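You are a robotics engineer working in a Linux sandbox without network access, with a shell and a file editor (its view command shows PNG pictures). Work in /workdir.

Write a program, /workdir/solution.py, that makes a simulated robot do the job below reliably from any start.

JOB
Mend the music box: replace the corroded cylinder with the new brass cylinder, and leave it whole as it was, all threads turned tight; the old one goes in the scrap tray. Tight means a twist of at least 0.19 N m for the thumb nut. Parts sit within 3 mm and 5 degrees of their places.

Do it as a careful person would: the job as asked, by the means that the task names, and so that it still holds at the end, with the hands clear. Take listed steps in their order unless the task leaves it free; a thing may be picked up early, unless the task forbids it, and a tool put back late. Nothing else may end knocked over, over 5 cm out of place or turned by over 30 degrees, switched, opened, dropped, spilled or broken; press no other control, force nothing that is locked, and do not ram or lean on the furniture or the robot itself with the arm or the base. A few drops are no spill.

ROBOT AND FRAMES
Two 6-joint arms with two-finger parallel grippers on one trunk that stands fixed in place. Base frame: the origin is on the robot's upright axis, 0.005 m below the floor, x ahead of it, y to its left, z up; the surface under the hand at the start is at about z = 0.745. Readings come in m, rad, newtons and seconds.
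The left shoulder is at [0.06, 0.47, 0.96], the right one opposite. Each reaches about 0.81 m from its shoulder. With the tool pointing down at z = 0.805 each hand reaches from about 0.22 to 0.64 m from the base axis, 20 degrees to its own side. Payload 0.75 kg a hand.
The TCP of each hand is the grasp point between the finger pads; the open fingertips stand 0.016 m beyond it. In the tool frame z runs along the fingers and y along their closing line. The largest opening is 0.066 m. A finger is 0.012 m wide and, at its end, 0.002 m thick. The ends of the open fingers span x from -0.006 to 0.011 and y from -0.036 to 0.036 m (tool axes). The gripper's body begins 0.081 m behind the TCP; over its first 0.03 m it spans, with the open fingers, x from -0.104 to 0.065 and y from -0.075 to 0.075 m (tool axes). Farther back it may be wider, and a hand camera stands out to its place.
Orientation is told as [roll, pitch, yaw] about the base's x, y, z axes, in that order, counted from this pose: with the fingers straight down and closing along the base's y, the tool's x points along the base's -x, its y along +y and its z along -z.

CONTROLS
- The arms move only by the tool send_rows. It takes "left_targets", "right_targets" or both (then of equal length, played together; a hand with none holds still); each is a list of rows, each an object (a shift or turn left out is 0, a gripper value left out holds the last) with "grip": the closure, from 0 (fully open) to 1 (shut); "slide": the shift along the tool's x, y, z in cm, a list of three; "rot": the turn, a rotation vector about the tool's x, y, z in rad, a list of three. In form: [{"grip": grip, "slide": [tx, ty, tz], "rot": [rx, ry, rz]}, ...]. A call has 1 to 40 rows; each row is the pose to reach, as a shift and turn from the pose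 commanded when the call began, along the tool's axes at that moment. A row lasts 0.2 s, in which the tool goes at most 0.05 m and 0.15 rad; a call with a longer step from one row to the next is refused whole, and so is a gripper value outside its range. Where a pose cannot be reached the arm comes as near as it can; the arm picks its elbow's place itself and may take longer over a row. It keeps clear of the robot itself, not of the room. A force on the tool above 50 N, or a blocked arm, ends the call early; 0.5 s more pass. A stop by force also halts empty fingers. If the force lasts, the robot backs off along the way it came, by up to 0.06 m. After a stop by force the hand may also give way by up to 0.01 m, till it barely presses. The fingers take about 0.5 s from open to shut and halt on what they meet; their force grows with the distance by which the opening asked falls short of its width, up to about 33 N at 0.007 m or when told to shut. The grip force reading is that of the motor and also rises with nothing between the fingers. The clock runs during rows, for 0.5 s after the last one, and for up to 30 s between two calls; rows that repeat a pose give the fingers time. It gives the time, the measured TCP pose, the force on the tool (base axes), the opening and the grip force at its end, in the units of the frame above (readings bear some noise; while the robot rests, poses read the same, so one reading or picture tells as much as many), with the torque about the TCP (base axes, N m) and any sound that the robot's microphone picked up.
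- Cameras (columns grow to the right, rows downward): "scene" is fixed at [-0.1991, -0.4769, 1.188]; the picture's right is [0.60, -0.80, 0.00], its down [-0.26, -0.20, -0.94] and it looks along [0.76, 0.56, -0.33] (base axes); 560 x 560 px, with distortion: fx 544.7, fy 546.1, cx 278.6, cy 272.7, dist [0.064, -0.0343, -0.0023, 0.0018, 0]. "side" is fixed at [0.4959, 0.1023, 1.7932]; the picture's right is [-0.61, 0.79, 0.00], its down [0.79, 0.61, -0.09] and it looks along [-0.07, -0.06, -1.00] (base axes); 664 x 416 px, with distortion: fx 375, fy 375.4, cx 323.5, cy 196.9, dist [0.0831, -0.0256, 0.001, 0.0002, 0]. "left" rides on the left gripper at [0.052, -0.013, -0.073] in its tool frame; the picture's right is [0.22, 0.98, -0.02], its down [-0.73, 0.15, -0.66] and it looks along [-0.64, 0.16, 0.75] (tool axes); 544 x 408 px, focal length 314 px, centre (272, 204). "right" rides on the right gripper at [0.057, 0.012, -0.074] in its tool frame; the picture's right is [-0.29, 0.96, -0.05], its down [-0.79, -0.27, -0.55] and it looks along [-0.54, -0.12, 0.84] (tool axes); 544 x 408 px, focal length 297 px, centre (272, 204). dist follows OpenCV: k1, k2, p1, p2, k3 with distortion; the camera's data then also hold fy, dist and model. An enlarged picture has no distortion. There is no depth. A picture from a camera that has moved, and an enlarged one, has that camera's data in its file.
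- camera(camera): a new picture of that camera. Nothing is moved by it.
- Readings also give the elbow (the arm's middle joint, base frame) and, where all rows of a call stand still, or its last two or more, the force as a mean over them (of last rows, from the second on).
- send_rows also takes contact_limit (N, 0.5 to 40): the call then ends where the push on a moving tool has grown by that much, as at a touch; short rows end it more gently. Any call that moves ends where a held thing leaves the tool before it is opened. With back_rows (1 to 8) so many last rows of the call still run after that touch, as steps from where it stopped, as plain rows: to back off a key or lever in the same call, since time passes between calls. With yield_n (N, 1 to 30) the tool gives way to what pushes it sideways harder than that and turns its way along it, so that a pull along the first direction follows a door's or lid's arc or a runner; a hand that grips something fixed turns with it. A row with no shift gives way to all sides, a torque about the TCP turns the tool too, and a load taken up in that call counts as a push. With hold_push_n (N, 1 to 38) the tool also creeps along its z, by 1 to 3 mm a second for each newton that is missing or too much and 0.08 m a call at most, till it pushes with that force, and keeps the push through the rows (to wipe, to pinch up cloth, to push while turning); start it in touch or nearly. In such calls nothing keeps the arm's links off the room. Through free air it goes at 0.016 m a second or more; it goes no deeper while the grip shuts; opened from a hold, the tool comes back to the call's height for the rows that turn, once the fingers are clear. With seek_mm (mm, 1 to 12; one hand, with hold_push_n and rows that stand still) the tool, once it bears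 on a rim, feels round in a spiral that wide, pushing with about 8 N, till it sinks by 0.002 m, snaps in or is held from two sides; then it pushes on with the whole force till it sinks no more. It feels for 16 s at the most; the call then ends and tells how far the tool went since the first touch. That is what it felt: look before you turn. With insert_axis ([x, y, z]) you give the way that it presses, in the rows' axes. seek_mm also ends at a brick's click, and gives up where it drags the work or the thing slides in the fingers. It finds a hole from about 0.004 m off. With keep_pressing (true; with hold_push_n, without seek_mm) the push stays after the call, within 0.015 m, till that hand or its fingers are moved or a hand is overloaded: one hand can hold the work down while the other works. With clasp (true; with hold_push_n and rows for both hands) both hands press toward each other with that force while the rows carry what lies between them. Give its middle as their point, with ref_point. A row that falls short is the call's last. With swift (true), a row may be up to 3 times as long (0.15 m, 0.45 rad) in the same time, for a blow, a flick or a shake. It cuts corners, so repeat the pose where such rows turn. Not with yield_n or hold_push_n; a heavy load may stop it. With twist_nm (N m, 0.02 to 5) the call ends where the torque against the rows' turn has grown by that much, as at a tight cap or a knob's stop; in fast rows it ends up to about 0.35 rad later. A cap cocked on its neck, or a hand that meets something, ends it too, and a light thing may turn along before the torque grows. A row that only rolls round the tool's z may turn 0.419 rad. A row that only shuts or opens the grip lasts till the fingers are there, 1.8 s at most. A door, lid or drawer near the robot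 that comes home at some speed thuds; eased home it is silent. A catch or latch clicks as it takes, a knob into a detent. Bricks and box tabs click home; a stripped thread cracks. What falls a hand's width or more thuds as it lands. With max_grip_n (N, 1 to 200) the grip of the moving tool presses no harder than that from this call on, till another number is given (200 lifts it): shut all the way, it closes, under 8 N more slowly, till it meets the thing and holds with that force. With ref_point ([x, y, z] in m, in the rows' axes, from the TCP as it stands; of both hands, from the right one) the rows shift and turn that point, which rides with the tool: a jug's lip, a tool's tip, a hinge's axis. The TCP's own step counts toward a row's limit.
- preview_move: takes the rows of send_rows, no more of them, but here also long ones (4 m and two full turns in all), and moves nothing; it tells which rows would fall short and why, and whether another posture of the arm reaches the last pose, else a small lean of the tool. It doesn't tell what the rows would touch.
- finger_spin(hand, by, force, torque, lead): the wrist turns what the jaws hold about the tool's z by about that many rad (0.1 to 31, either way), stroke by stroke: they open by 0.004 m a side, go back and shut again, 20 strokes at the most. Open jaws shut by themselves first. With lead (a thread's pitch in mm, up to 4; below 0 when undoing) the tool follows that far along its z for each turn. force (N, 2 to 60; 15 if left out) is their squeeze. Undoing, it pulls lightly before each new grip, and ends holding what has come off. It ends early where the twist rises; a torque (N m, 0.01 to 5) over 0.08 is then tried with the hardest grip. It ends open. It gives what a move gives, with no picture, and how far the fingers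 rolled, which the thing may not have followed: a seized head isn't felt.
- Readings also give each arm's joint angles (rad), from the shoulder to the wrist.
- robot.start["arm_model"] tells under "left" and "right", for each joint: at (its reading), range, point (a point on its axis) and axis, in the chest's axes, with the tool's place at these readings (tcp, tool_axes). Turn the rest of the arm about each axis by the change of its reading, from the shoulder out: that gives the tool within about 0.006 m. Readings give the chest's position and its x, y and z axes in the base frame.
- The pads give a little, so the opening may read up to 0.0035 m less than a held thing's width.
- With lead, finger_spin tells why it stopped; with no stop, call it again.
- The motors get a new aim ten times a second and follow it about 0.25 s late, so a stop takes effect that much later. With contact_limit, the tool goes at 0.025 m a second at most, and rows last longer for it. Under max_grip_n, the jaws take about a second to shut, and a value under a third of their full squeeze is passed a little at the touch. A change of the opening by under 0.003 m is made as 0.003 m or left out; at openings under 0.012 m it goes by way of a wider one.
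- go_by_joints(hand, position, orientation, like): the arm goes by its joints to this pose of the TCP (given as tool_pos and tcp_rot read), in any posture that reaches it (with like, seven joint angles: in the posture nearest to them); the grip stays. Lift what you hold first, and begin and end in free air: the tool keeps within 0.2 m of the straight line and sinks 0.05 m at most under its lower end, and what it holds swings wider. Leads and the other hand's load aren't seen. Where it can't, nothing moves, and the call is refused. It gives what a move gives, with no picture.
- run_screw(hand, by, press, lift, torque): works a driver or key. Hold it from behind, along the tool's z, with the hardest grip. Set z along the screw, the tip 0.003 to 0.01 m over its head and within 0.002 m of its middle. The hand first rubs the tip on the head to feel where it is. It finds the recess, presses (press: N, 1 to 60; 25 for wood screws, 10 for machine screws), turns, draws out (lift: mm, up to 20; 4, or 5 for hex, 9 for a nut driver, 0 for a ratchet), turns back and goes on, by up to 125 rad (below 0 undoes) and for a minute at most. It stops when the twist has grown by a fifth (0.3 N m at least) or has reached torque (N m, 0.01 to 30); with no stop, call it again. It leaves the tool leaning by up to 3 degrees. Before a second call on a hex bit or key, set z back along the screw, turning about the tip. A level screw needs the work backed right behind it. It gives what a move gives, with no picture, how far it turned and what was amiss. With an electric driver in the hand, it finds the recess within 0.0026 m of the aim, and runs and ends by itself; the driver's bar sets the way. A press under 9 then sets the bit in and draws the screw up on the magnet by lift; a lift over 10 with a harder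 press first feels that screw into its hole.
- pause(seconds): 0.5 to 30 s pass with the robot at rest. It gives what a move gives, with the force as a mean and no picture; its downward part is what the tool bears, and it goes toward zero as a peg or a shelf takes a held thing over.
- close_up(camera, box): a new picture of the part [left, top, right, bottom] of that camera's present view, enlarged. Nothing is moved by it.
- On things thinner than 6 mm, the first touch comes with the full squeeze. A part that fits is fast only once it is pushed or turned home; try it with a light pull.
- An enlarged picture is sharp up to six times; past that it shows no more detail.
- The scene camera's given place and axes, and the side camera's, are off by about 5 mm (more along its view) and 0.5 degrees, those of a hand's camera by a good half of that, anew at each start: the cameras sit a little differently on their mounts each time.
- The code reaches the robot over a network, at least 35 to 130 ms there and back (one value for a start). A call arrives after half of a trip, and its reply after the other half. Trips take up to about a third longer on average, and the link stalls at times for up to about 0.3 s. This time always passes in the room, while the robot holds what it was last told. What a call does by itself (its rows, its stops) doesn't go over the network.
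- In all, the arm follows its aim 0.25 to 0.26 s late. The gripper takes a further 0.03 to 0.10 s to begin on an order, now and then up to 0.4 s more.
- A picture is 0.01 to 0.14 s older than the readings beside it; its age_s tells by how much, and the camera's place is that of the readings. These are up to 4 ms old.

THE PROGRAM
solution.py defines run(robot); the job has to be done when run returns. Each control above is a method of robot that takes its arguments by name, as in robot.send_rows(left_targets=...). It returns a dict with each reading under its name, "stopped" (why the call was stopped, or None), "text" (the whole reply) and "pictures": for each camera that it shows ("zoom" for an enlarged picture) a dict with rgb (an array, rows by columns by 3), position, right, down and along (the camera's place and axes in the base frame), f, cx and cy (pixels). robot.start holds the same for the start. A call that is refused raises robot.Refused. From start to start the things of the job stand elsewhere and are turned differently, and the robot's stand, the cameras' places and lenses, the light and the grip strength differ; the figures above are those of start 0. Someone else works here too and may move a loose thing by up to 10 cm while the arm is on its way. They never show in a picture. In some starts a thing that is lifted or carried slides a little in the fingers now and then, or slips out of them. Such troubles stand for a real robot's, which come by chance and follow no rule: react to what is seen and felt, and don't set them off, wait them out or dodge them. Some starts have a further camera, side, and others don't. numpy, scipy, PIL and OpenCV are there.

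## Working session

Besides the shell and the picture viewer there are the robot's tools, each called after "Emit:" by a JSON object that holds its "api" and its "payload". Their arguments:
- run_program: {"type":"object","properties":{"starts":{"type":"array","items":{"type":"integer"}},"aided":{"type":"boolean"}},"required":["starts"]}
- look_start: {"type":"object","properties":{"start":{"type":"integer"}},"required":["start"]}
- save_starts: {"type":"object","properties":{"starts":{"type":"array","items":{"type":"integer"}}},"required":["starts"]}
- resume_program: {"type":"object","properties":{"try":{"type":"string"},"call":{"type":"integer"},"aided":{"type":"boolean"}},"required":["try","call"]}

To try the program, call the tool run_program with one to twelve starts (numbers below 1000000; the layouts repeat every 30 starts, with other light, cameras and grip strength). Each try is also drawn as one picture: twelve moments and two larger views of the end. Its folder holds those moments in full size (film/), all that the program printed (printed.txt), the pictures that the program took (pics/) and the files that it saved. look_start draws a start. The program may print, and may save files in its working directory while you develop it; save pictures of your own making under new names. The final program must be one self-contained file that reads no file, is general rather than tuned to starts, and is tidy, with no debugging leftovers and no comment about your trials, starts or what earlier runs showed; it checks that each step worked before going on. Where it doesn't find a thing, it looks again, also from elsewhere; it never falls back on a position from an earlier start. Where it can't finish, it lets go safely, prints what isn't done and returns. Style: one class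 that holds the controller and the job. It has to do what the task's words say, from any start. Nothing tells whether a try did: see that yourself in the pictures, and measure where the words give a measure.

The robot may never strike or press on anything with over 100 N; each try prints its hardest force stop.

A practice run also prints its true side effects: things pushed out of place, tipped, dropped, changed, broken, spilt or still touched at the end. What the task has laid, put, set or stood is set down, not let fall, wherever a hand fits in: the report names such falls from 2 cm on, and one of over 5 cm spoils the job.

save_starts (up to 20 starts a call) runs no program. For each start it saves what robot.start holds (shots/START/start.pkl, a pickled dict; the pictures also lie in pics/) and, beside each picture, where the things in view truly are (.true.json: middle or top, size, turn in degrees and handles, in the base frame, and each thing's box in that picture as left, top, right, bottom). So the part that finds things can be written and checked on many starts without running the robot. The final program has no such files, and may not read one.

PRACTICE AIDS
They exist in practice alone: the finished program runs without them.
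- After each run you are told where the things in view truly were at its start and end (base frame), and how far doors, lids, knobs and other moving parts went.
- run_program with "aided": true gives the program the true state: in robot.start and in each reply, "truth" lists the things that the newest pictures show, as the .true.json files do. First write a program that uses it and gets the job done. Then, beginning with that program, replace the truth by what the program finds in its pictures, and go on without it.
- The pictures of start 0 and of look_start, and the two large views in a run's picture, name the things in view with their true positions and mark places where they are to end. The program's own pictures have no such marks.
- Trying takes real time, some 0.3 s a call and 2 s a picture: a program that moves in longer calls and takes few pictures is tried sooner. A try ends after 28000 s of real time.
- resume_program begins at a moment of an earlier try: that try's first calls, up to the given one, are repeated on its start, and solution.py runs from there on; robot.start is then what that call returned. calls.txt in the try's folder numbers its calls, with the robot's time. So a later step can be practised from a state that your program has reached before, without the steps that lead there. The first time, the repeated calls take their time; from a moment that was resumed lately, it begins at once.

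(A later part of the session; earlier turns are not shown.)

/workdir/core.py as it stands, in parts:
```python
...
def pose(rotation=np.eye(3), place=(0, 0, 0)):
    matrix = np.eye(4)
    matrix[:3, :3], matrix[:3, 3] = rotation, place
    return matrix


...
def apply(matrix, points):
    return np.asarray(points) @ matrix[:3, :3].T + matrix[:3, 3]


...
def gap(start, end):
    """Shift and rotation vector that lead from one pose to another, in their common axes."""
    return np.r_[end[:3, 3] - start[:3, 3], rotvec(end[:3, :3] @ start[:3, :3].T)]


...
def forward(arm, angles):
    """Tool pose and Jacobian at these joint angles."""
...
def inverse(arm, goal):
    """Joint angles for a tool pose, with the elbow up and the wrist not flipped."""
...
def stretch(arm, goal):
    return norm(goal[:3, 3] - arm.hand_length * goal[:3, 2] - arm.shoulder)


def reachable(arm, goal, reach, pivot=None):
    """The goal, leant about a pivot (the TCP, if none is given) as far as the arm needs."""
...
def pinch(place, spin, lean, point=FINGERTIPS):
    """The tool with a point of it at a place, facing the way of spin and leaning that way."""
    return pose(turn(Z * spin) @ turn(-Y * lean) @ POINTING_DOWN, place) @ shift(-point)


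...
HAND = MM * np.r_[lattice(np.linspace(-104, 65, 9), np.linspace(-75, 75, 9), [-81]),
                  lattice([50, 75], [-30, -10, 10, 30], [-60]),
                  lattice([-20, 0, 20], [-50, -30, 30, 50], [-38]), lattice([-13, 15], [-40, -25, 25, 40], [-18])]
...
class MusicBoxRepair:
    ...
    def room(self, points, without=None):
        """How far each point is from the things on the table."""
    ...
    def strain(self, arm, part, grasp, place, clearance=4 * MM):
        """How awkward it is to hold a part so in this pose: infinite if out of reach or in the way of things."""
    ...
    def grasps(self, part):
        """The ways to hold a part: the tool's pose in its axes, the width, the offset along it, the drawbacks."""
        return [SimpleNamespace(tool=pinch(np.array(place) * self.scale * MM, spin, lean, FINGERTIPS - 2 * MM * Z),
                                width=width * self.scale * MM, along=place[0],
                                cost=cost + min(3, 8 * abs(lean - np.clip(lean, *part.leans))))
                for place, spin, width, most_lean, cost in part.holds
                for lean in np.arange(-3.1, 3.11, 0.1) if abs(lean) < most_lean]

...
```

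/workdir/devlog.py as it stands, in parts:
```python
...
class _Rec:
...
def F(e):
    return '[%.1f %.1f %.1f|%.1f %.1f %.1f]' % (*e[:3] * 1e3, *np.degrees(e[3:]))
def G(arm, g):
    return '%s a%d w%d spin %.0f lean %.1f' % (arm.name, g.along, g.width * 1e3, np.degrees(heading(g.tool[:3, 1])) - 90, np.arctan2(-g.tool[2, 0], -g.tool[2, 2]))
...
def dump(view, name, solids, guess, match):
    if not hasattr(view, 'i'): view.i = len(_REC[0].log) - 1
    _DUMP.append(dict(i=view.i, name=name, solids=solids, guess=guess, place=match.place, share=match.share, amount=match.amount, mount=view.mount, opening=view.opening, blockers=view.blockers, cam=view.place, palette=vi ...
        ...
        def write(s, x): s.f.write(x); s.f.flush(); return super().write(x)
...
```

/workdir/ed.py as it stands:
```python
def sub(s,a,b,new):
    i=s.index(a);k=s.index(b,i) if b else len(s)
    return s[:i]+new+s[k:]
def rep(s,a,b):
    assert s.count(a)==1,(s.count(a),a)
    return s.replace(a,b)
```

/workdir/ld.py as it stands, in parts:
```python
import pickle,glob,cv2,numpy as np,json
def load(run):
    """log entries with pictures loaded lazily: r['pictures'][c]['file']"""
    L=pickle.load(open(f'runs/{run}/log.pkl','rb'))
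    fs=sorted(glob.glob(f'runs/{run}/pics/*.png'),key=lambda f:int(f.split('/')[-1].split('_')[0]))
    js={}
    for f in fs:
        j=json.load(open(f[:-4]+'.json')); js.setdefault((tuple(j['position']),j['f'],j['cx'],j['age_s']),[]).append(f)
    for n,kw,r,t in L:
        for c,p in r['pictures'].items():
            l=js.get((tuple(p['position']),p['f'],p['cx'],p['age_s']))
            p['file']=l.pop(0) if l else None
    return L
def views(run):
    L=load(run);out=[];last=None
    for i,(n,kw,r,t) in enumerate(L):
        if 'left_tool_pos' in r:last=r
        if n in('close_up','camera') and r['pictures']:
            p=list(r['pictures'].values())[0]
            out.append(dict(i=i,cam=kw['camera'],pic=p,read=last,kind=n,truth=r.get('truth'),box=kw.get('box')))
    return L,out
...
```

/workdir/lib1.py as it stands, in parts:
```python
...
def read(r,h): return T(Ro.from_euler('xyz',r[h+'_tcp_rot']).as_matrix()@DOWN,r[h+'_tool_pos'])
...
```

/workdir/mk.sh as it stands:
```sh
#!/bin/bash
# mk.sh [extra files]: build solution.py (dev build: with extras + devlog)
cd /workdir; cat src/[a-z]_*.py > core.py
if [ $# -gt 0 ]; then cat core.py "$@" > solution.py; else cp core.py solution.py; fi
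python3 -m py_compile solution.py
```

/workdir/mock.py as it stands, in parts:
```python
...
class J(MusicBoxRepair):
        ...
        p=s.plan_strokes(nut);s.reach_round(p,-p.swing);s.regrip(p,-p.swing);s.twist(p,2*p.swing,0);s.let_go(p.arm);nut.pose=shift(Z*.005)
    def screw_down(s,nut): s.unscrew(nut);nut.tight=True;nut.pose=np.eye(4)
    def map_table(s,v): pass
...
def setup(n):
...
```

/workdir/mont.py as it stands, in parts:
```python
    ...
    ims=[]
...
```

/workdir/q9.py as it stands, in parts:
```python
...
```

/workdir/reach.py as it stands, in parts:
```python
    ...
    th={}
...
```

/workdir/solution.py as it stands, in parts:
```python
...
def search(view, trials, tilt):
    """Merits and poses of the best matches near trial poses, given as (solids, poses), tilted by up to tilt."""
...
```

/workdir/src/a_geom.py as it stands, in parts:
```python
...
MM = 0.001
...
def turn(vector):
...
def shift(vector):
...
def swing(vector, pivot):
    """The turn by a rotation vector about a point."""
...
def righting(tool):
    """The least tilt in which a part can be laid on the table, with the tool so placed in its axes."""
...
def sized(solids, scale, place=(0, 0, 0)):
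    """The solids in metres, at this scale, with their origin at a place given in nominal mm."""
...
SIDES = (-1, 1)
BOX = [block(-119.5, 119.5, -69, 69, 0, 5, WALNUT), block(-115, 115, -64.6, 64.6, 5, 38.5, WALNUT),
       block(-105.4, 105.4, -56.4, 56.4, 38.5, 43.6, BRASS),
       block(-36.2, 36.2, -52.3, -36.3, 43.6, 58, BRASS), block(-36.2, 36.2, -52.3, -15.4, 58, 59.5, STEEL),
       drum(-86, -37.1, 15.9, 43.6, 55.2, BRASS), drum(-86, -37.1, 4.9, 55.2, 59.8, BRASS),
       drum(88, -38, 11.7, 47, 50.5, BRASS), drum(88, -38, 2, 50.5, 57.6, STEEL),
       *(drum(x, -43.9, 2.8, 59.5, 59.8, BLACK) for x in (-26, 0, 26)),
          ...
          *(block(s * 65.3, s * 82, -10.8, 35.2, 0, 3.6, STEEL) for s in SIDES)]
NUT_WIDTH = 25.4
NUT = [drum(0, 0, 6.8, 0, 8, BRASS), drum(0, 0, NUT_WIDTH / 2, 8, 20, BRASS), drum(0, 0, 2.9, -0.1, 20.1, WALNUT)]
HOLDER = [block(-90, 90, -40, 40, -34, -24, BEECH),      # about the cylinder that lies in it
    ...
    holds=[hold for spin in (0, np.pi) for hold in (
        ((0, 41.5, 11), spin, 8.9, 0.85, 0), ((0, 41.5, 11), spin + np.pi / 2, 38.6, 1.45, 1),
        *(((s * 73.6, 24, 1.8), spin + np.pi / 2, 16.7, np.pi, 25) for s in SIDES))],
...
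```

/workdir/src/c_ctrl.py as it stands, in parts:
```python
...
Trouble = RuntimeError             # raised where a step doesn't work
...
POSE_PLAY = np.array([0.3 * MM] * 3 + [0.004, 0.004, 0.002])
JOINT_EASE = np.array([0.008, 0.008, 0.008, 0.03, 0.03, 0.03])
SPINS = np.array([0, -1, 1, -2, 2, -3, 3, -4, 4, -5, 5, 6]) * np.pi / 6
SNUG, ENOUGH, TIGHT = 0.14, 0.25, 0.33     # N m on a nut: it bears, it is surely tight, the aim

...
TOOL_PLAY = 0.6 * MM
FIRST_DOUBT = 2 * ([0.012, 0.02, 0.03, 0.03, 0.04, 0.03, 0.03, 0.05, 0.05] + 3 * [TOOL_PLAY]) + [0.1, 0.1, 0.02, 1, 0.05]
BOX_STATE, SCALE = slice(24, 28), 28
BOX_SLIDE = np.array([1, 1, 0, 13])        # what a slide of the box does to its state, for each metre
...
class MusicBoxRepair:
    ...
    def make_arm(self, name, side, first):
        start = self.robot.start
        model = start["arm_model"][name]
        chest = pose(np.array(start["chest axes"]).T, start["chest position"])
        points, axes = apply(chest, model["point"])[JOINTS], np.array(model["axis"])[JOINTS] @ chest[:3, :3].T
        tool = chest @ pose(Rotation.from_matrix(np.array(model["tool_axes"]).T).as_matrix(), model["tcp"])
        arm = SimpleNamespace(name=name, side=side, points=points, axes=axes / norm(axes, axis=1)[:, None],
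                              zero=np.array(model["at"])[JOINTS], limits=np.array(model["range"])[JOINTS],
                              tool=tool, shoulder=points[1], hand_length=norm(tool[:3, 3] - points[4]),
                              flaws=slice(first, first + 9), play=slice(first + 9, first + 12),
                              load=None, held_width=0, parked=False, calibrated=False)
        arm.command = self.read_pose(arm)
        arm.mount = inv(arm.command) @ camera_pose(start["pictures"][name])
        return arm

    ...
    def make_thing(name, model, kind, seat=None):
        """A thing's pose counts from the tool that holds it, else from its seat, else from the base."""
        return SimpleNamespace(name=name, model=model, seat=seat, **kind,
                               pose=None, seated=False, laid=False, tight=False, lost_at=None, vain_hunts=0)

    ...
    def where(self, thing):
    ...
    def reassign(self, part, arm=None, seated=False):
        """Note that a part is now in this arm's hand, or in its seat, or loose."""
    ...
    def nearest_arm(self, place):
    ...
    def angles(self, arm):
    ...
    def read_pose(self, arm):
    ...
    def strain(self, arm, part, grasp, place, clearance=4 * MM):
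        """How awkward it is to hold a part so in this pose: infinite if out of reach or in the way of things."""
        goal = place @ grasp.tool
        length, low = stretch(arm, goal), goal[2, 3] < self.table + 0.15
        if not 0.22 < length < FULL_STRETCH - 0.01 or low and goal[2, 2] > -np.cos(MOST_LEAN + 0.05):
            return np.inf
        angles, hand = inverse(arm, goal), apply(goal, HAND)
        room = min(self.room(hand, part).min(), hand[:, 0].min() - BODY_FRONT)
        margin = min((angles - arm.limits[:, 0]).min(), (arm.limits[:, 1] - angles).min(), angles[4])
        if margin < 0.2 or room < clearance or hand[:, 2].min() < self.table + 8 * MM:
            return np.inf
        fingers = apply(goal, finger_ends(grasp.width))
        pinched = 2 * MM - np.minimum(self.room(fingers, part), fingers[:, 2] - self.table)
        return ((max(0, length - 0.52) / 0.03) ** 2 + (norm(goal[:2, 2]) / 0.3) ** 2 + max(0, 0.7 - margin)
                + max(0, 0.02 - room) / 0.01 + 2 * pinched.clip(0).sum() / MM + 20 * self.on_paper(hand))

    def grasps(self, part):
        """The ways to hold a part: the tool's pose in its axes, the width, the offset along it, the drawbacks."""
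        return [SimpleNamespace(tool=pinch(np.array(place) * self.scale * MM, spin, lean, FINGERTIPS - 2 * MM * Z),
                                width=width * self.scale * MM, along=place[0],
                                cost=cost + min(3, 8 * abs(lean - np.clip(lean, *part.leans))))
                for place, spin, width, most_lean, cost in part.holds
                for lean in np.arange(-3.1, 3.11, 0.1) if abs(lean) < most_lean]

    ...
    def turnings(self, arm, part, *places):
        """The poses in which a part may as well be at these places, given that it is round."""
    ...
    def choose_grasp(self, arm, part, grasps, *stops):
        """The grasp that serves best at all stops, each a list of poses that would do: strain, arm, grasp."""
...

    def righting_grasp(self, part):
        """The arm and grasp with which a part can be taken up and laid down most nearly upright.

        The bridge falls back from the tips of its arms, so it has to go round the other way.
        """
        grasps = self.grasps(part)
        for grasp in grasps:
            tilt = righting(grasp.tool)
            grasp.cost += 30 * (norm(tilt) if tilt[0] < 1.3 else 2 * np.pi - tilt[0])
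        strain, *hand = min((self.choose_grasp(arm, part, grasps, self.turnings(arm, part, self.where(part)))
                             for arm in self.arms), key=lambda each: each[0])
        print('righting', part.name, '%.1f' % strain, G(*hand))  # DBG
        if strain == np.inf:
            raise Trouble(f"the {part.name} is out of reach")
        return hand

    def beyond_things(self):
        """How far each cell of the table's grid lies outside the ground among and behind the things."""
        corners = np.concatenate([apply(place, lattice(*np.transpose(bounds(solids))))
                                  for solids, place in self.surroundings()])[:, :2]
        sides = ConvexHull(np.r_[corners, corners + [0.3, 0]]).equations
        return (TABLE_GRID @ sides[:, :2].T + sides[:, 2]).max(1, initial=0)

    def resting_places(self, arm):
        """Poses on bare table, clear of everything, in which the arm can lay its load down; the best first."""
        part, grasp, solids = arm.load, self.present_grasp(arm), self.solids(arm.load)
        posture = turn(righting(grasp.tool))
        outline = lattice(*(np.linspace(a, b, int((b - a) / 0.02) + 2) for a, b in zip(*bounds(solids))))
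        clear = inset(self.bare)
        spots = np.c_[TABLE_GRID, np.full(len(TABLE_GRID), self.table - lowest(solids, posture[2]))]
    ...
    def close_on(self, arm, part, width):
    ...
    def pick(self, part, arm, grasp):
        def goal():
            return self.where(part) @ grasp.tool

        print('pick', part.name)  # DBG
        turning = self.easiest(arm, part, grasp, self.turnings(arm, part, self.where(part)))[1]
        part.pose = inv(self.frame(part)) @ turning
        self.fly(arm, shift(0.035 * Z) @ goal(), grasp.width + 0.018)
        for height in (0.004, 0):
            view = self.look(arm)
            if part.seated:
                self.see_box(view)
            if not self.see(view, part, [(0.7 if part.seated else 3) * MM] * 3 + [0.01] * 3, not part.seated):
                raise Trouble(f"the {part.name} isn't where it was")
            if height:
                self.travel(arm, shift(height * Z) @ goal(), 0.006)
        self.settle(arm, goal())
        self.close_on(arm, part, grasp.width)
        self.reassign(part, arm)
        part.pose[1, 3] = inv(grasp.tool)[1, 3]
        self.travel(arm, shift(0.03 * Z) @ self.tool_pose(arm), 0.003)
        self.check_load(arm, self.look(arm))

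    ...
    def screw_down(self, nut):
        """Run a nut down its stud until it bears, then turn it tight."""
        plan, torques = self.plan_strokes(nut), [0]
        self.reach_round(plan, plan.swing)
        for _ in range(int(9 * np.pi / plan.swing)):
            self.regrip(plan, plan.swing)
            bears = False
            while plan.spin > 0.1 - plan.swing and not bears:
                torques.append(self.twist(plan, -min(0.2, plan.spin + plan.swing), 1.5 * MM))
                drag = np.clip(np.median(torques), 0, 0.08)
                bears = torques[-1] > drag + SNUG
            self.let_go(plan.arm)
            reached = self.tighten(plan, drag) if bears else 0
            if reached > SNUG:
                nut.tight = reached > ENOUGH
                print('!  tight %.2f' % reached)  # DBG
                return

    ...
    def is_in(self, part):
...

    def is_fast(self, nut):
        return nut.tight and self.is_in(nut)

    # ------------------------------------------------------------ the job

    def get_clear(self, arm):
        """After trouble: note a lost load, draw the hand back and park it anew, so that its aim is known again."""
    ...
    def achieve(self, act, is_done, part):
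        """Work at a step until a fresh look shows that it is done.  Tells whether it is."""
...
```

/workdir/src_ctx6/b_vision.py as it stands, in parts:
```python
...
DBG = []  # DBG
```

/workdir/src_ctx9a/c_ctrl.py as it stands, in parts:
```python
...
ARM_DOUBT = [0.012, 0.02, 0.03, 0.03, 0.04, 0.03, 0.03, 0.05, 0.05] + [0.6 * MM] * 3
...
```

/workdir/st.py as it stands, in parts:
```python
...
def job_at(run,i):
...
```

```bash
cd /workdir && export OMP_NUM_THREADS=1 OPENBLAS_NUM_THREADS=1 && cat > q12.py <<'E'
from st import *
run='024_start214'
j=job_at(run,874);D=pickle.load(open(f'runs/{run}/dump.pkl','rb'))
m=min((d for d in D if d['name']=='map'),key=lambda d:abs(d['at']-874))
for s,p in m['sur']: print(len(s),F(gap(np.eye(4),p)))
sur=m['sur']
j.bridge.seated=False;j.bridge.pose=[p for s,p in sur if len(s)==4][0]
j.surroundings=lambda without=None:[(s,p) for s,p in sur if len(s)!=4]
arm=j.right;print('hand',arm.hand_length,arm.shoulder, j.table)
for g in j.grasps(j.bridge):
    goal=j.bridge.pose@g.tool;L=stretch(arm,goal)
    if L<0.63 and goal[2,2]<-0.6:
        hand=apply(goal,HAND);an=inverse(arm,reachable(arm,goal,.598))
        print(G(arm,g),'L %.3f room %.0f low %.0f margin %.2f'%(L,j.room(hand).min()*1e3,(hand[:,2].min()-j.table)*1e3,min((an-arm.limits[:,0]).min(),(arm.limits[:,1]-an).min(),an[4])),j.strain(arm,j.bridge,g,j.bridge.pose))
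E
python3 q12.py; cat m2.py; cat mock2.py
```

```text
23 [567.9 -165.1 739.1|-0.0 -0.0 -111.4]
3 [508.7 179.5 758.9|-0.0 0.0 54.9]
4 [734.9 -338.5 739.6|0.6 0.1 -138.5]
3 [432.4 -152.8 737.1|-0.0 -0.0 70.2]
3 [432.1 -73.2 739.3|0.0 -0.0 46.8]
5 [507.0 184.3 739.1|-0.0 -0.0 -125.3]
3 [479.0 -379.0 771.7|0.0 0.0 -74.9]
hand 0.19971714998967915 [ 0.06   -0.4701  0.96  ] 0.7390968772335482
right a0 w8 spin 0 lean -0.8 L 0.588 room 75 low -1 margin -0.02 inf
right a0 w8 spin 0 lean -0.7 L 0.598 room 75 low 13 margin -0.08 inf
right a0 w8 spin 0 lean -0.6 L 0.610 room 78 low 27 margin -0.07 inf
right a0 w8 spin 0 lean -0.5 L 0.623 room 84 low 31 margin -0.06 inf
right a73 w16 spin 90 lean 0.1 L 0.629 room 84 low 32 margin -0.01 inf
right a73 w16 spin 90 lean 0.2 L 0.617 room 76 low 30 margin -0.01 inf
right a73 w16 spin 90 lean 0.3 L 0.606 room 68 low 28 margin -0.02 inf
right a73 w16 spin 90 lean 0.4 L 0.596 room 63 low 26 margin -0.01 inf
right a73 w16 spin 90 lean 0.5 L 0.588 room 59 low 24 margin 0.04 inf
right a73 w16 spin 90 lean 0.6 L 0.580 room 53 low 21 margin 0.07 inf
right a73 w16 spin 90 lean 0.7 L 0.574 room 50 low 12 margin 0.08 inf
right a73 w16 spin 90 lean 0.8 L 0.569 room 45 low 1 margin 0.07 inf
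right a73 w16 spin 90 lean 0.9 L 0.566 room 40 low -9 margin 0.06 inf
right a0 w8 spin -180 lean 0.5 L 0.628 room 104 low 33 margin -0.06 inf
right a0 w8 spin -180 lean 0.6 L 0.614 room 103 low 31 margin -0.07 inf
right a0 w8 spin -180 lean 0.7 L 0.602 room 101 low 21 margin -0.07 inf
right a0 w8 spin -180 lean 0.8 L 0.591 room 101 low 10 margin -0.04 inf
right a73 w16 spin -90 lean -0.9 L 0.565 room 12 low -25 margin 0.05 inf
right a73 w16 spin -90 lean -0.8 L 0.568 room 11 low -10 margin 0.07 inf
right a73 w16 spin -90 lean -0.7 L 0.572 room 11 low 4 margin 0.08 inf
right a73 w16 spin -90 lean -0.6 L 0.578 room 17 low 18 margin 0.07 inf
right a73 w16 spin -90 lean -0.5 L 0.585 room 20 low 21 margin 0.05 inf
right a73 w16 spin -90 lean -0.4 L 0.593 room 25 low 24 margin 0.01 inf
right a73 w16 spin -90 lean -0.3 L 0.603 room 36 low 27 margin -0.02 inf
right a73 w16 spin -90 lean -0.2 L 0.613 room 49 low 29 margin -0.02 inf
right a73 w16 spin -90 lean -0.1 L 0.625 room 63 low 31 margin -0.01 inf
import core
from m1 import *
core.dump_map=lambda *a:None
core.F=lambda e:''
import io,contextlib
ims=[]
for s in (35,37,40,41,44,45,46,47,48,49):
    run=f'015_start{s}'
    d,vs=maps(run)[-1];L=load(run)
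    j=MusicBoxRepair(SimpleNamespace(start=L[0][2]));j.estimate=d['est']
    j.new.pose=d['sur'][1][1];j.tray.pose=d['sur'][3][1]
    j.map_table(vs);bare=j.bare.copy()
    marks=np.zeros(len(TABLE_GRID),bool)
    for part in (*j.nuts,j.bridge):
        with contextlib.redirect_stdout(io.StringIO()):
            (arm,g),=j.plan(part,[j.where(part)])[0]
        P=j.resting_place(arm,part,g.tool);part.seated=False;part.pose=P
        S=j.solids(part);Q=apply(inv(P),np.c_[TABLE_GRID,np.full(len(TABLE_GRID),j.table)])
        marks|=(abs(Q[:,None,:2]-S[:,:2])<S[:,3:5]+0.002).all(2).any(1)
    im=show(mosaic(d,vs),[(bare,(0,255,0)),(j.pale,(0,0,255)),(marks,(255,255,0))]);cv2.putText(im,str(s),(5,20),0,0.6,(0,255,255),2);ims.append(im)
mont(ims,'v/m.png',3,520)
from mock import *
from mont import mont
def draw(bare,pale,sur,title,k=2):
    im=np.zeros(GRID_SHAPE+(3,),np.uint8);im[bare.reshape(GRID_SHAPE)]=(70,100,130);im[pale.reshape(GRID_SHAPE)]=200
    im=cv2.resize(im[::-1,::-1],None,fx=k,fy=k,interpolation=0)
    for sol,P in sur:
        lo,hi=bounds(sol);c=apply(P,[[lo[0],lo[1],0],[hi[0],lo[1],0],[hi[0],hi[1],0],[lo[0],hi[1],0]])
        u=(np.array(GRID_SHAPE)-.5-(c[:,:2]-TABLE_GRID[0])/GRID_STEP)*k;cv2.polylines(im,[np.int32(u[:,::-1])],True,(0,255,255) if hi[2]-lo[2]<.023 else (0,200,0))
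    cv2.putText(im,str(title),(2,12),0,.45,(0,0,255));return im
if __name__=='__main__':
  ims=[]
  for n in map(int,sys.argv[2:]):
    j,bot=setup(n);buf=io.StringIO();err='';sur=[j.surroundings()];sc=j.scrap
    def scrap(p): sur[0]=j.surroundings();return sc(p)
    j.scrap=scrap
    try:
        with contextlib.redirect_stdout(buf): j.repair()
    except Exception: err=traceback.format_exc().split('\n')[-2]
    P=[l for l in buf.getvalue().split('\n') if l.startswith('plan')]
    print(n,' '.join(l.split('[(')[0].split()[-1]+('H' if not l.endswith('None') else '') for l in P),*bot.warn,err,flush=True)
    ims.append(draw(j.bare,j.pale,sur[0],n))
  mont(ims,sys.argv[1],5,260)
```

```bash
cd /workdir && export OMP_NUM_THREADS=1 OPENBLAS_NUM_THREADS=1 && python3 q9.py 024; cat e14a.py mkres.py; echo ----; cat e14.py; echo ----; cat ed.py; cat inj.py; sed -n 815,880p runs/024_start214/calls.txt | cut -c1-90 | awk 'NR%6==0'
```

```text
210 | take-ri r l.40 s1.25 n20 [-2 -5 -3] | fast-ri r l.40 s1.30 n18 [5 1 1]
213 | take-ri r l.20 s1.95 n14 [-6 -3 -3]
216 | take-ri r l.45 s1.15 n22 [-4 -8 -4]
223 | take-ri r l.70 s0.80 n27 [ -3 -13  -4] | fast-ri r l.70 s0.90 n26 [ 1 -6  0]
224 | take-le r l.55 s1.05 n24 [-7 -1  4] | take-ri r l.20 s1.95 n17 [-7 -5 -5] | fast-le r l.55 s1.15 n25 [-13   0   6]

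LOOSE={'left thumb nut':(.59,.39),'right thumb nut':(.53,-.27),'bridge':(.46,.08)}
STEPS=lambda j:[(j.take_off,j.is_off,j.bridge),(j.put_in,j.is_in,j.bridge)]
"""mkres.py run: writes res.py, which completes robot.start on a resumed try (append after devlog.py)"""
import sys,pickle,numpy as np
s=pickle.load(open(f'runs/{sys.argv[1]}/log.pkl','rb'))[0][2]
def pl(x): return {k:pl(v) for k,v in x.items()} if isinstance(x,dict) else np.array(x).tolist()
d={k:pl(s[k]) for k in('arm_model','chest axes','chest position')}
open('res.py','w').write(f'''
_run2 = run
def run(robot):
    start = {{**{d!r}, **robot.start}}
    start['pictures'] = {{c: robot.camera(camera=c)['pictures'][c] for c in ('left', 'right')}}
    robot.start = start
    _run2(robot)
''')
----

def run(robot):
    """resume test: parts already off; LOOSE = names -> rough place"""
    j=MusicBoxRepair(robot);j.troubled=True
    for t in j.things:
        if t.name in LOOSE: t.seated=False;t.pose=None;t.lost_at=shift([*LOOSE[t.name],.75])
    for act,done,part in STEPS(j): print('! done',j.achieve(act,done,part))
----
def sub(s,a,b,new):
    i=s.index(a);k=s.index(b,i) if b else len(s)
    return s[:i]+new+s[k:]
def rep(s,a,b):
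    assert s.count(a)==1,(s.count(a),a)
    return s.replace(a,b)

_INJECT = [0.33, 22, 3]
820 1449.7 s camera
826 1460.2 s go_by_joints
832 1472.2 s send_rows
838 1480.6 s camera
844 1518.0 s send_rows
850 1547.8 s send_rows
856 1559.1 s send_rows
862 1566.4 s send_rows
868 1575.2 s send_rows
874 1582.2 s send_rows
880 1594.4 s send_rows
```

```bash
cd /workdir && export OMP_NUM_THREADS=1 OPENBLAS_NUM_THREADS=1 && rm -rf src_024 && cp -r src src_024 && cat > p30.py <<'E'
from ed import *
s=open('src/a_geom.py').read()
s=rep(s,"NUT_WIDTH = 25.4\n","HANDLE, HANDLE_WIDTH, NUT_WIDTH = np.array([0, 41.5, 11]), 8.9, 25.4\n")
s=rep(s,"((0, 41.5, 11), spin, 8.9, 0.85, 0), ((0, 41.5, 11), spin + np.pi / 2, 38.6, 1.45, 1),",
        "(HANDLE, spin, HANDLE_WIDTH, 0.85, 0), (HANDLE, spin + np.pi / 2, 38.6, 1.45, 1),")
open('src/a_geom.py','w').write(s)
s=open('src/c_ctrl.py').read()
s=sub(s,"    def righting_grasp(self, part):","    def beyond_things(",'''    def righting_grasp(self, part):
        """The arm and grasp with which a part can be taken up and laid down most nearly upright.

        The bridge falls back from the tips of its arms, so it has to go round the other way.
        """
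        grasps = self.grasps(part)
        for grasp in grasps:
            tilt = righting(grasp.tool)
            grasp.cost += 30 * (norm(tilt) if tilt[0] < 1.3 else 2 * np.pi - tilt[0])
        strain, *hand = min((self.choose_grasp(arm, part, grasps, self.turnings(arm, part, self.where(part)))
                             for arm in self.arms), key=lambda each: each[0])
        print('righting', part.name, '%.1f' % strain, G(*hand))  # DBG
        return hand if strain < np.inf else self.swivelling_grasp(part)

    def swivelling_grasp(self, part):
        """The last resort for the bridge: fingers set askew across its handle turn it as they shut."""
        place, size = self.where(part), self.scale * MM
        if part is self.bridge and place[2, 2] > 0.98:
            grasps = [grasp for grasp in self.grasps(part) if np.isclose(grasp.width, HANDLE_WIDTH * size)]
            for angle in np.outer((0.25, 0.4, 0.55, 0.7), SIDES).ravel():
                swivel = swing(Z * angle, HANDLE * size)
                strain, arm, grasp = self.choose_grasp(self.nearest_arm(place), part, grasps, [place @ swivel])
                if strain < np.inf:
                    print('!  swivel %.2f %.1f' % (angle, strain), G(arm, grasp))  # DBG
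                    grasp.swivel, grasp.leeway = swivel, grasp.leeway + 0.03 * abs(angle)
                    return arm, grasp
        raise Trouble(f"the {part.name} is out of reach")

''')
s=rep(s,'''        """The ways to hold a part: the tool's pose in its axes, the width, the offset along it, the drawbacks."""
''','''        """The ways to hold a part.

        Each has the tool's pose in the part's axes, the width held, how much wider the fingers open,
        how they turn the part as they shut, the offset along the part, and a cost for its drawbacks.
        """
''')
s=rep(s,"width=width * self.scale * MM, along=place[0],","width=width * self.scale * MM, leeway=0.018, swivel=np.eye(4), along=place[0],")
s=rep(s,'''            return self.where(part) @ grasp.tool

        print('pick\'''','''            return self.where(part) @ grasp.swivel @ grasp.tool

        print('pick\'''')
s=rep(s,"goal(), grasp.width + 0.018)","goal(), grasp.width + grasp.leeway)")
s=rep(s,'''        self.close_on(arm, part, grasp.width)
        self.reassign(part, arm)
''','''        self.close_on(arm, part, grasp.width)
        part.pose = part.pose @ grasp.swivel
        self.reassign(part, arm)
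''')
s=rep(s,"nut.tight = reached > ENOUGH\n","nut.twists.append(reached)\n")
s=rep(s,"tight=False,","twists=[],")
s=rep(s,'''    def is_fast(self, nut):
        return nut.tight and self.is_in(nut)
''','''    def is_fast(self, nut):
        """As the torque reads roughly, a twist that is only just enough counts when it was felt three times."""
        twists = np.array(nut.twists)
        return (any(twists > AMPLE) or sum(twists > ENOUGH) >= 3) and self.is_in(nut)
''')
s=rep(s,"SNUG, ENOUGH, TIGHT = 0.14, 0.25, 0.33     # N m on a nut: it bears, it is surely tight, the aim",
        "SNUG, ENOUGH, AMPLE, TIGHT = 0.14, 0.2, 0.25, 0.33     # N m on a nut: it bears, it will do, it surely will, the aim")
s=rep(s,'''FIRST_DOUBT = 2 * ([0.012, 0.02, 0.03, 0.03, 0.04, 0.03, 0.03, 0.05, 0.05] + 3 * [TOOL_PLAY]) + [0.1, 0.1, 0.02, 1, 0.05]
''','''ARM_DOUBT = [0.012, 0.02, 0.03, 0.03, 0.04, 0.03, 0.03, 0.05, 0.05] + 3 * [TOOL_PLAY]
FIRST_DOUBT = 2 * ARM_DOUBT + [0.1, 0.1, 0.02, 1, 0.05]
''')
open('src/c_ctrl.py','w').write(s)
s=open('mock.py').read()
s=rep(s,"nut.tight=True","nut.twists=[1]")
open('mock.py','w').write(s)
E
python3 p30.py && cat > e14a.py <<'E'

LOOSE={'left thumb nut':(.43,-.155),'right thumb nut':(.43,-.075),'bridge':(.66,-.345),'corroded cylinder':(.51,.18)}
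STEPS=lambda j:[(j.put_in,j.is_in,j.bridge)]
E
cat > e15.py <<'E'

def run(robot):
    """resume test: new cylinder in, other parts off"""
    j=MusicBoxRepair(robot);j.troubled=True
    j.new.seated,j.new.pose=True,np.eye(4)
    j.holder=pose(turn(Z*np.radians(-75)),[.479,-.379,.772])
    for t in j.things:
        if t.name in LOOSE: t.seated=False;t.pose=None;t.lost_at=shift([*LOOSE[t.name],.75])
    for act,done,part in STEPS(j): print('! done',j.achieve(act,done,part))
E
./mk.sh devlog.py && cat > q13.py <<'E'
"""reach map of a flat bridge: for distance of the handle from the shoulder, share of yaws that can be picked"""
from mock import *
j,bot=setup(4);j.bridge.seated=False;j.surroundings=lambda without=None:[(sized(BOX,1),shift([2,2,0]))]
for d in (.6,.63,.66,.68,.7,.715,.73,.75):
    out=''
    for yaw in range(0,360,10):
        j.bridge.pose=pose(turn(Z*np.radians(yaw)),[.06+d*np.cos(.2),-.47+d*np.sin(.2),j.table])@shift(-Y*.0415*j.scale)
        try:
            with contextlib.redirect_stdout(io.StringIO()): a,g=j.righting_grasp(j.bridge)
            out+='s' if g.leeway>.019 else 'a' if .012<g.width<.02 else '.'
        except Trouble: out+='X'
    print(d,out)
E
python3 q13.py; python3 mkres.py 024_start214; ./mk.sh e15.py e14a.py devlog.py res.py
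```

```text
0.6 ....................................
0.63 ....................................
0.66 .....aaa......aaa......aaa......aaa.
0.68 ...ssssXX...XXssss...ssaaaa...aaaass
0.7 XXXXXXXXXXXXXXXXXXXXXXXXaaaaXaaaaXXX
0.715 XXXXXXXXXXXXXXXXXXXXXXXXXXXXXXXXXXXX
0.73 XXXXXXXXXXXXXXXXXXXXXXXXXXXXXXXXXXXX
0.75 XXXXXXXXXXXXXXXXXXXXXXXXXXXXXXXXXXXX
```

```bash
cd /workdir && export OMP_NUM_THREADS=1 OPENBLAS_NUM_THREADS=1 && ./mk.sh devlog.py && cat > q14.py <<'E'
from mock import *
j,bot=setup(4);a=j.right;print(a.limits.T, j.table)
for d in (.6,.66,.68,.7,.715,.73):
  for lean in (.4,.7):
    g=pinch([.06+d,-.47,j.table+.009],0,lean);print(d,lean,'%.3f'%stretch(a,g),inverse(a,reachable(a,g,.62)).round(2))
E
python3 q14.py; grep -h "out of reach\|joint.*limit" runs/0*/out.txt runs/00*/printed.txt | grep -v "^Trouble\|Runtime\|raise" | cut -c1-260 | sed 's/[0-9]\+/N/g' | sort | uniq -c | sort -rn | head
cat > q15.py <<'E'
import glob,pickle,numpy as np
A=[]
for f in glob.glob('runs/00[2-9]*/log.pkl')+glob.glob('runs/02[234]*/log.pkl'):
    L=pickle.load(open(f,'rb'))
    A+=[e[2][a+'_joint angles'] for e in L for a in('left','right') if a+'_joint angles' in e[2]]
A=np.array(A);print(A.min(0),A.max(0))
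E
python3 q15.py
```

```text
[[-3.0543 -1.8151  0.0349 -3.0543 -1.8326 -3.0543]
 [ 3.0543  1.2217  3.1067  3.0543  2.1991  3.0543]] 0.741
0.6 0.4 0.520 [ 0.    0.86  1.28 -0.    0.61 -0.  ]
0.6 0.7 0.466 [ 0.    0.78  1.58 -0.    0.08  0.  ]
0.66 0.4 0.580 [ 0.    1.1   0.78 -0.    0.86 -0.  ]
0.66 0.7 0.526 [ 0.    0.94  1.23 -0.    0.26 -0.  ]
0.68 0.4 0.600 [ 0.    1.25  0.48 -0.    1.01 -0.  ]
0.68 0.7 0.546 [ 0.    1.01  1.09 -0.    0.34 -0.  ]
0.7 0.4 0.620 [ 0.    7.64  0.28 -0.    1.1  -0.  ]
0.7 0.7 0.566 [ 0.    1.09  0.93 -0.    0.43 -0.  ]
0.715 0.4 0.635 [ 0.    7.57  0.45 -0.    1.1  -0.  ]
0.715 0.7 0.581 [ 0.    1.16  0.77 -0.    0.51 -0.  ]
0.73 0.4 0.650 [ 0.    3.87  0.1  -3.14  0.9   3.04]
0.73 0.7 0.596 [ 0.    1.27  0.56 -0.    0.62 -0.  ]
      4    TEXT N ["left hand out of reach, approached as far as the arm can: row N (row N: the arm would meet the robot's body; short by N.N m and N.N rad)"]
      4    TEXT N ["left hand out of reach, approached as far as the arm can: row N (row N: the arm can't take that pose from this posture; short by N.N m and N.N rad)"]
      2    TEXT N ["right hand out of reach, approached as far as the arm can: row N (row N: the arm would meet the robot's body; short by N.N m and N.N rad)"]
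      1 STOP None ['right hand out of reach, approached as far as the arm can: row N (row N: joint N at its end (N is at the shoulder); short by N.N m and N.N rad)']
      1    TEXT N ['right hand out of reach, approached as far as the arm can: row N (row N: joint N at its end (N is at the shoulder); short by N.N m and N.N rad)']
      1    TEXT N ['left hand out of reach, approached as far as the arm can: row N (row N: joint N at its end (N is at the shoulder); short by N.N m and N.N rad)']
[-0.731 -0.541  0.     0.227 -1.501  0.166 -3.063] [1.25  1.121 0.    2.651 1.868 1.983 2.902]
```

```bash
cd /workdir && export OMP_NUM_THREADS=1 OPENBLAS_NUM_THREADS=1 && cat > p31.py <<'E'
from ed import *
s=open('src/c_ctrl.py').read()
s=rep(s,'''        margin = min((angles - arm.limits[:, 0]).min(), (arm.limits[:, 1] - angles).min(), angles[4])
        if margin < 0.2 or room < clearance or hand[:, 2].min() < self.table + 8 * MM:
''','''        margins = np.minimum(angles - arm.limits[:, 0] * [1, 1, 1, 1, 0, 1], arm.limits[:, 1] - angles)
        if any(margins < JOINT_MARGINS) or room < clearance or hand[:, 2].min() < self.table + 8 * MM:
''')
s=rep(s,"max(0, 0.7 - margin)","max(0, 0.7 - margins.min())")
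s=rep(s,"JOINT_EASE = ","JOINT_MARGINS = np.array([0.2, 0.05, 0.2, 0.2, 0.2, 0.2])\nJOINT_EASE = ")
open('src/c_ctrl.py','w').write(s)
s=open('e15.py').read()
s=rep(s,"    for act,done","""    j.get_clear(j.right)
    for sh in (1.14,1.17,1.19,1.21,1.23):
        st=gap(np.eye(4),inv(j.right.command)@forward(j.right,np.array([0,sh,.75,0,.55,0]))[0])
        print('! prev',sh,robot.preview_move(right_targets=[{'slide':(100*st[:3]).tolist(),'rot':st[3:].tolist()}])['text'][:90])
    for act,done""")
open('e15.py','w').write(s)
E
python3 p31.py; ./mk.sh devlog.py; python3 q13.py; ./mk.sh e15.py e14a.py devlog.py res.py
```

```text
0.6 ....................................
0.63 ....................................
0.66 ....................................
0.68 ......a........a........a........a..
0.7 ....saaa.....aaas.....aaaa.....aaaa.
0.715 ...XsssXX...XXssss...Xsaaaa...aaaass
0.73 XXXXXXXXXXXXXXXXXXXXXXXXaaaaXaaaaXXX
0.75 XXXXXXXXXXXXXXXXXXXXXXXXXXXXXXXXXXXX
```

Emit:
{"api": "resume_program", "payload": {"try": "024_start214", "call": 826, "aided": true}}

```text
start 214: the program ran to its end; ended at 2002 s after 251 calls; force stops 0; side effects: none; picture: runs/025_start214/film.png
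truly, at the start (base frame, m): music box middle [0.575, -0.173, 0.784], turned -113.0 degrees; brass cylinder middle [0.478, -0.388, 0.774], turned -76.0 degrees; bearing bridge middle [0.591, -0.18, 0.819], turned -113.0 degrees; thumb nut middle [0.626, -0.119, 0.823], turned -113.0 degrees; thumb nut middle [0.572, -0.247, 0.824], turned -120.0 degrees; corroded cylinder middle [0.575, -0.173, 0.806], turned -113.0 degrees; scrap top [0.514, 0.174, 0.744], turned -126.0 degrees; scrap tray middle [0.514, 0.174, 0.754], turned -126.0 degrees; cylinder holder middle [0.478, -0.388, 0.759], turned -76.0 degrees
truly, at the end (base frame, m): music box middle [0.572, -0.176, 0.784], turned -112.0 degrees; brass cylinder middle [0.571, -0.176, 0.806], turned -112.0 degrees; bearing bridge middle [0.588, -0.183, 0.819], turned -112.0 degrees; thumb nut middle [0.435, -0.16, 0.75], turned 177.0 degrees; thumb nut middle [0.436, -0.082, 0.75], turned 77.0 degrees; corroded cylinder middle [0.515, 0.169, 0.759], turned 54.0 degrees; scrap top [0.514, 0.174, 0.744], turned -126.0 degrees; cylinder holder middle [0.476, -0.388, 0.759], turned -75.0 degrees; music box leaflet middle [0.821, -0.025, 0.873], turned -100.0 degrees; scrap tray middle [0.514, 0.174, 0.754], turned -126.0 degrees
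truly, parts that move: lantern crank turns from 0 (shut) to 360 (open) degrees: -0 at the start, -0 to -0 on the way, -0 at the end; lantern switch turns from 0 (shut) to 24 (open) degrees: -0 at the start, -0 to -0 on the way, -0 at the end
! prev 1.14 every row is in reach
! prev 1.17 every row is in reach
! prev 1.19 every row is in reach
! prev 1.21 every row is in reach
! prev 1.23 every row is in reach
!  search corroded cylinder @ 70
!  make out corro 1.79 [511.1 175.8 757.5|6.0 -10.7 -125.2]
!  search bridge @ 89
!  make out bridg 6.27 [734.2 -341.5 737.5|0.4 -0.1 -138.8]
!  search left thumb nut @ 112
!  make out left  2.54 [431.8 -76.7 738.4|1.1 0.0 -0.8]
!  search right thumb nut @ 133
!  make out right 2.65 [432.8 -154.9 738.3|0.9 -0.2 0.0]
! done True
real 459 s, cpu 156 s, rss 171 MB
```

```bash
cd /workdir && grep -v "^   T \|learn\|sightings\|tone" runs/025_start214/out.txt | sed -n '/^STEP/,$p' | grep -v "      lower" | cut -c1-130 | head -60
```

```text
STEP put_in bridge @ 185
plan bridge ["131.7 ['right a73 w16 spin -90 lean -0.5']"]
pick bridge
   see bridge q 0.72 n 210 [-0.3 0.8 0.3|0.1 -0.0 -0.0]
   see bridge q 0.69 n 161 [0.2 0.3 -0.3|0.2 -0.1 -0.1]
   settle 19 [0.2 1.0 -4.5|0.0 -0.1 -0.0] -> [-0.8 -0.6 -3.4|1.1 1.9 -1.0]
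   grip 16.2 of 16.3
   see bridge q 0.64 n 128 [-0.2 -0.1 0.1|1.5 0.6 0.5]
fit bridge
   see bridge q 0.67 n 133 [-0.1 -0.2 0.2|-0.5 0.1 0.2]
   see bridge q 0.66 n 131 [0.0 -0.0 0.1|-0.1 -0.2 0.0]
   settle 10 [2.2 0.2 2.4|0.5 -0.7 -0.8] -> [-0.7 0.5 2.0|1.2 -0.8 -0.4]
   see bridge q 0.66 n 132 [0.0 0.1 -0.2|0.4 -0.3 -0.1]
   peck bridge 0 [0.7 -0.5 2.2|0.1 -0.9 0.1]
   see bridge q 0.65 n 124 [0.8 -0.2 0.8|0.1 0.3 -0.0]
   is_in bridge True [0.8 -0.2 0.8|0.1 0.3 -0.0]
! done True
```

```bash
cd /workdir && export OMP_NUM_THREADS=1 OPENBLAS_NUM_THREADS=1 && cp -r src src_swivel && cp src_024/a_geom.py src/a_geom.py && cat > p32.py <<'E'
from ed import *
s=open('src/c_ctrl.py').read()
s=sub(s,"        return hand if strain < np.inf else self.swivelling_grasp(part)","    def beyond_things(",'''        if strain == np.inf:
            raise Trouble(f"the {part.name} is out of reach")
        return hand

''')
s=sub(s,'''        """The ways to hold a part.
''',"        return [SimpleNamespace(tool=pinch(np.array(place)",'''        """The ways to hold a part: the tool's pose in its axes, the width, the offset along it, the drawbacks."""
''')
s=rep(s,"leeway=0.018, swivel=np.eye(4), ","")
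s=rep(s," @ grasp.swivel @ grasp.tool"," @ grasp.tool")
s=rep(s,"grasp.width + grasp.leeway","grasp.width + 0.018")
s=rep(s,"        part.pose = part.pose @ grasp.swivel\n","")
open('src/c_ctrl.py','w').write(s)
E
python3 p32.py; diff -r src src_024 | cut -c1-150
cat > final.sh <<'E'
#!/bin/bash
# final.sh: clean build of solution.py
cd /workdir; cat src/[a-z]_*.py | grep -v '# DBG$' > solution.py; python3 -m py_compile solution.py; python3 lint.py
E
chmod +x final.sh; cat > lint.py <<'E'
import ast,re,builtins,collections
s=open('solution.py').read();t=ast.parse(s)
print(len(s.split('\n')),'lines; long:',[i+1 for i,l in enumerate(s.split('\n')) if len(l)>120])
load=collections.Counter(n.id for n in ast.walk(t) if isinstance(n,ast.Name) and isinstance(n.ctx,ast.Load))
attr=collections.Counter(n.attr for n in ast.walk(t) if isinstance(n,ast.Attribute) and isinstance(n.ctx,ast.Load))
top=set()
for n in t.body:
    if isinstance(n,(ast.FunctionDef,ast.ClassDef)): top.add(n.name)
    elif isinstance(n,(ast.Import,ast.ImportFrom)): top|={a.asname or a.name for a in n.names}
    elif isinstance(n,ast.Assign): top|={x.id for g in n.targets for x in ast.walk(g) if isinstance(x,ast.Name)}
print('unused top',[n for n in top if not load[n]])
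funcs=[n for n in t.body if isinstance(n,ast.FunctionDef)]+[m for n in t.body if isinstance(n,ast.ClassDef) for m in n.body if isinstance(m,ast.FunctionDef)]
print('unused methods',[f.name for f in funcs if not attr[f.name] and not load[f.name]])
for f in funcs:
    st={n.id for n in ast.walk(f) if isinstance(n,ast.Name) and not isinstance(n.ctx,ast.Load)}|{a.arg for a in ast.walk(f) if isinstance(a,ast.arg)}|{n.name for n in ast.walk(f) if isinstance(n,(ast.FunctionDef,ast.ExceptHandler)) and n is not f and n.name}
    ld={n.id for n in ast.walk(f) if isinstance(n,ast.Name) and isinstance(n.ctx,ast.Load)}
    u=st-ld-{'_'};m=ld-st-top-set(dir(builtins));sh=st&top
    if u or m or sh: print(f.name,'unused',u,'undefined',m,'shadows',sh)
sets={n.attr for n in ast.walk(t) if isinstance(n,ast.Attribute) and isinstance(n.ctx,ast.Store)}|{k.arg for n in ast.walk(t) if isinstance(n,ast.Call) and getattr(n.func,'id','') in('SimpleNamespace','dict') for k in n.keywords if k.arg}
print('unused attrs',[a for a in sets if not attr[a]])
print([l.strip() for l in s.split('\n') if re.search(r'print\(|dump|truth|DBG|open\(|robot\.log',l)])
E
./mk.sh devlog.py; (timeout 550 python3 mock.py Trouble,Not 0 1 2 3 4 5 6 7 8 9 > /tmp/m1.txt 2>&1 & timeout 550 python3 mock.py Trouble,Not 10 11 12 13 14 15 16 17 18 19 > /tmp/m2.txt 2>&1; wait); cat /tmp/m1.txt /tmp/m2.txt | tr '\n' ';'; echo; ./final.sh
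```

```text
diff -r src/c_ctrl.py src_024/c_ctrl.py
14d13
< JOINT_MARGINS = np.array([0.2, 0.05, 0.2, 0.2, 0.2, 0.2])
17c16
< SNUG, ENOUGH, AMPLE, TIGHT = 0.14, 0.2, 0.25, 0.33     # N m on a nut: it bears, it will do, it surely will, the aim
---
> SNUG, ENOUGH, TIGHT = 0.14, 0.25, 0.33     # N m on a nut: it bears, it is surely tight, the aim
24,25c23
< ARM_DOUBT = [0.012, 0.02, 0.03, 0.03, 0.04, 0.03, 0.03, 0.05, 0.05] + 3 * [TOOL_PLAY]
< FIRST_DOUBT = 2 * ARM_DOUBT + [0.1, 0.1, 0.02, 1, 0.05]
---
> FIRST_DOUBT = 2 * ([0.012, 0.02, 0.03, 0.03, 0.04, 0.03, 0.03, 0.05, 0.05] + 3 * [TOOL_PLAY]) + [0.1, 0.1, 0.02, 1, 0.05]
88c86
<                                pose=None, seated=False, laid=False, twists=[], lost_at=None, vain_hunts=0)
---
>                                pose=None, seated=False, laid=False, tight=False, lost_at=None, vain_hunts=0)
605,606c603,604
<         margins = np.minimum(angles - arm.limits[:, 0] * [1, 1, 1, 1, 0, 1], arm.limits[:, 1] - angles)
<         if any(margins < JOINT_MARGINS) or room < clearance or hand[:, 2].min() < self.table + 8 * MM:
---
>         margin = min((angles - arm.limits[:, 0]).min(), (arm.limits[:, 1] - angles).min(), angles[4])
>         if margin < 0.2 or room < clearance or hand[:, 2].min() < self.table + 8 * MM:
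610c608
<         return ((max(0, length - 0.52) / 0.03) ** 2 + (norm(goal[:2, 2]) / 0.3) ** 2 + max(0, 0.7 - margins.min())
---
>         return ((max(0, length - 0.52) / 0.03) ** 2 + (norm(goal[:2, 2]) / 0.3) ** 2 + max(0, 0.7 - margin)
1016c1014
<                 nut.twists.append(reached)
---
>                 nut.tight = reached > ENOUGH
1060,1062c1058
<         """As the torque reads roughly, a twist that is only just enough counts when it was felt three times."""
<         twists = np.array(nut.twists)
<         return (any(twists > AMPLE) or sum(twists > ENOUGH) >= 3) and self.is_in(nut)
---
>         return nut.tight and self.is_in(nut)
0 12s ;1 14s ;2 13s ;3 12s ;4 12s ;5 14s ;6 11s ;7 12s ;8 14s ;9 14s ;10 14s ;11 12s ;12 13s ;13 11s ;14 12s ;15 13s ;16 11s ;17 10s ;18 13s ;19 14s ;
1764 lines; long: []
unused top ['run']
unused methods ['run', '__init__']
unused attrs []
['print(f"Trouble: {trouble}")', 'print(f"Not done: {act.__name__.replace(\'_\', \' \')} the {part.name}")']
```

```bash
cd /workdir && export OMP_NUM_THREADS=1 OPENBLAS_NUM_THREADS=1 && cat > p33.py <<'E'
from ed import *
s=open('src/c_ctrl.py').read()
s=rep(s,"arm.limits[:, 0] * [1, 1, 1, 1, 0, 1]","arm.limits[:, 0]")
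s=rep(s,"        arm.command = self.read_pose(arm)\n        arm.mount","        arm.limits[4, 0] = 0       # the wrist is to bend one way only\n        arm.command = self.read_pose(arm)\n        arm.mount")
s=rep(s,"                print('!  tight %.2f' % reached)  # DBG\n","                print(f\"The {nut.name} took a twist of {reached:.2f} N m\")\n                print('!  tight %.2f' % reached)  # DBG\n")
open('src/c_ctrl.py','w').write(s)
E
python3 p33.py; ./mk.sh devlog.py; python3 mock.py Trouble,Not 4 12; ./final.sh; cp solution.py final_a.py; md5sum solution.py
```

```text
4 13s 
12 13s 
1766 lines; long: []
unused top ['run']
unused methods ['run', '__init__']
unused attrs []
['print(f"The {nut.name} took a twist of {reached:.2f} N m")', 'print(f"Trouble: {trouble}")', 'print(f"Not done: {act.__name__.replace(\'_\', \' \')} the {part.name}")']
bd998e951261d069e9781996a14f1e47  solution.py
```

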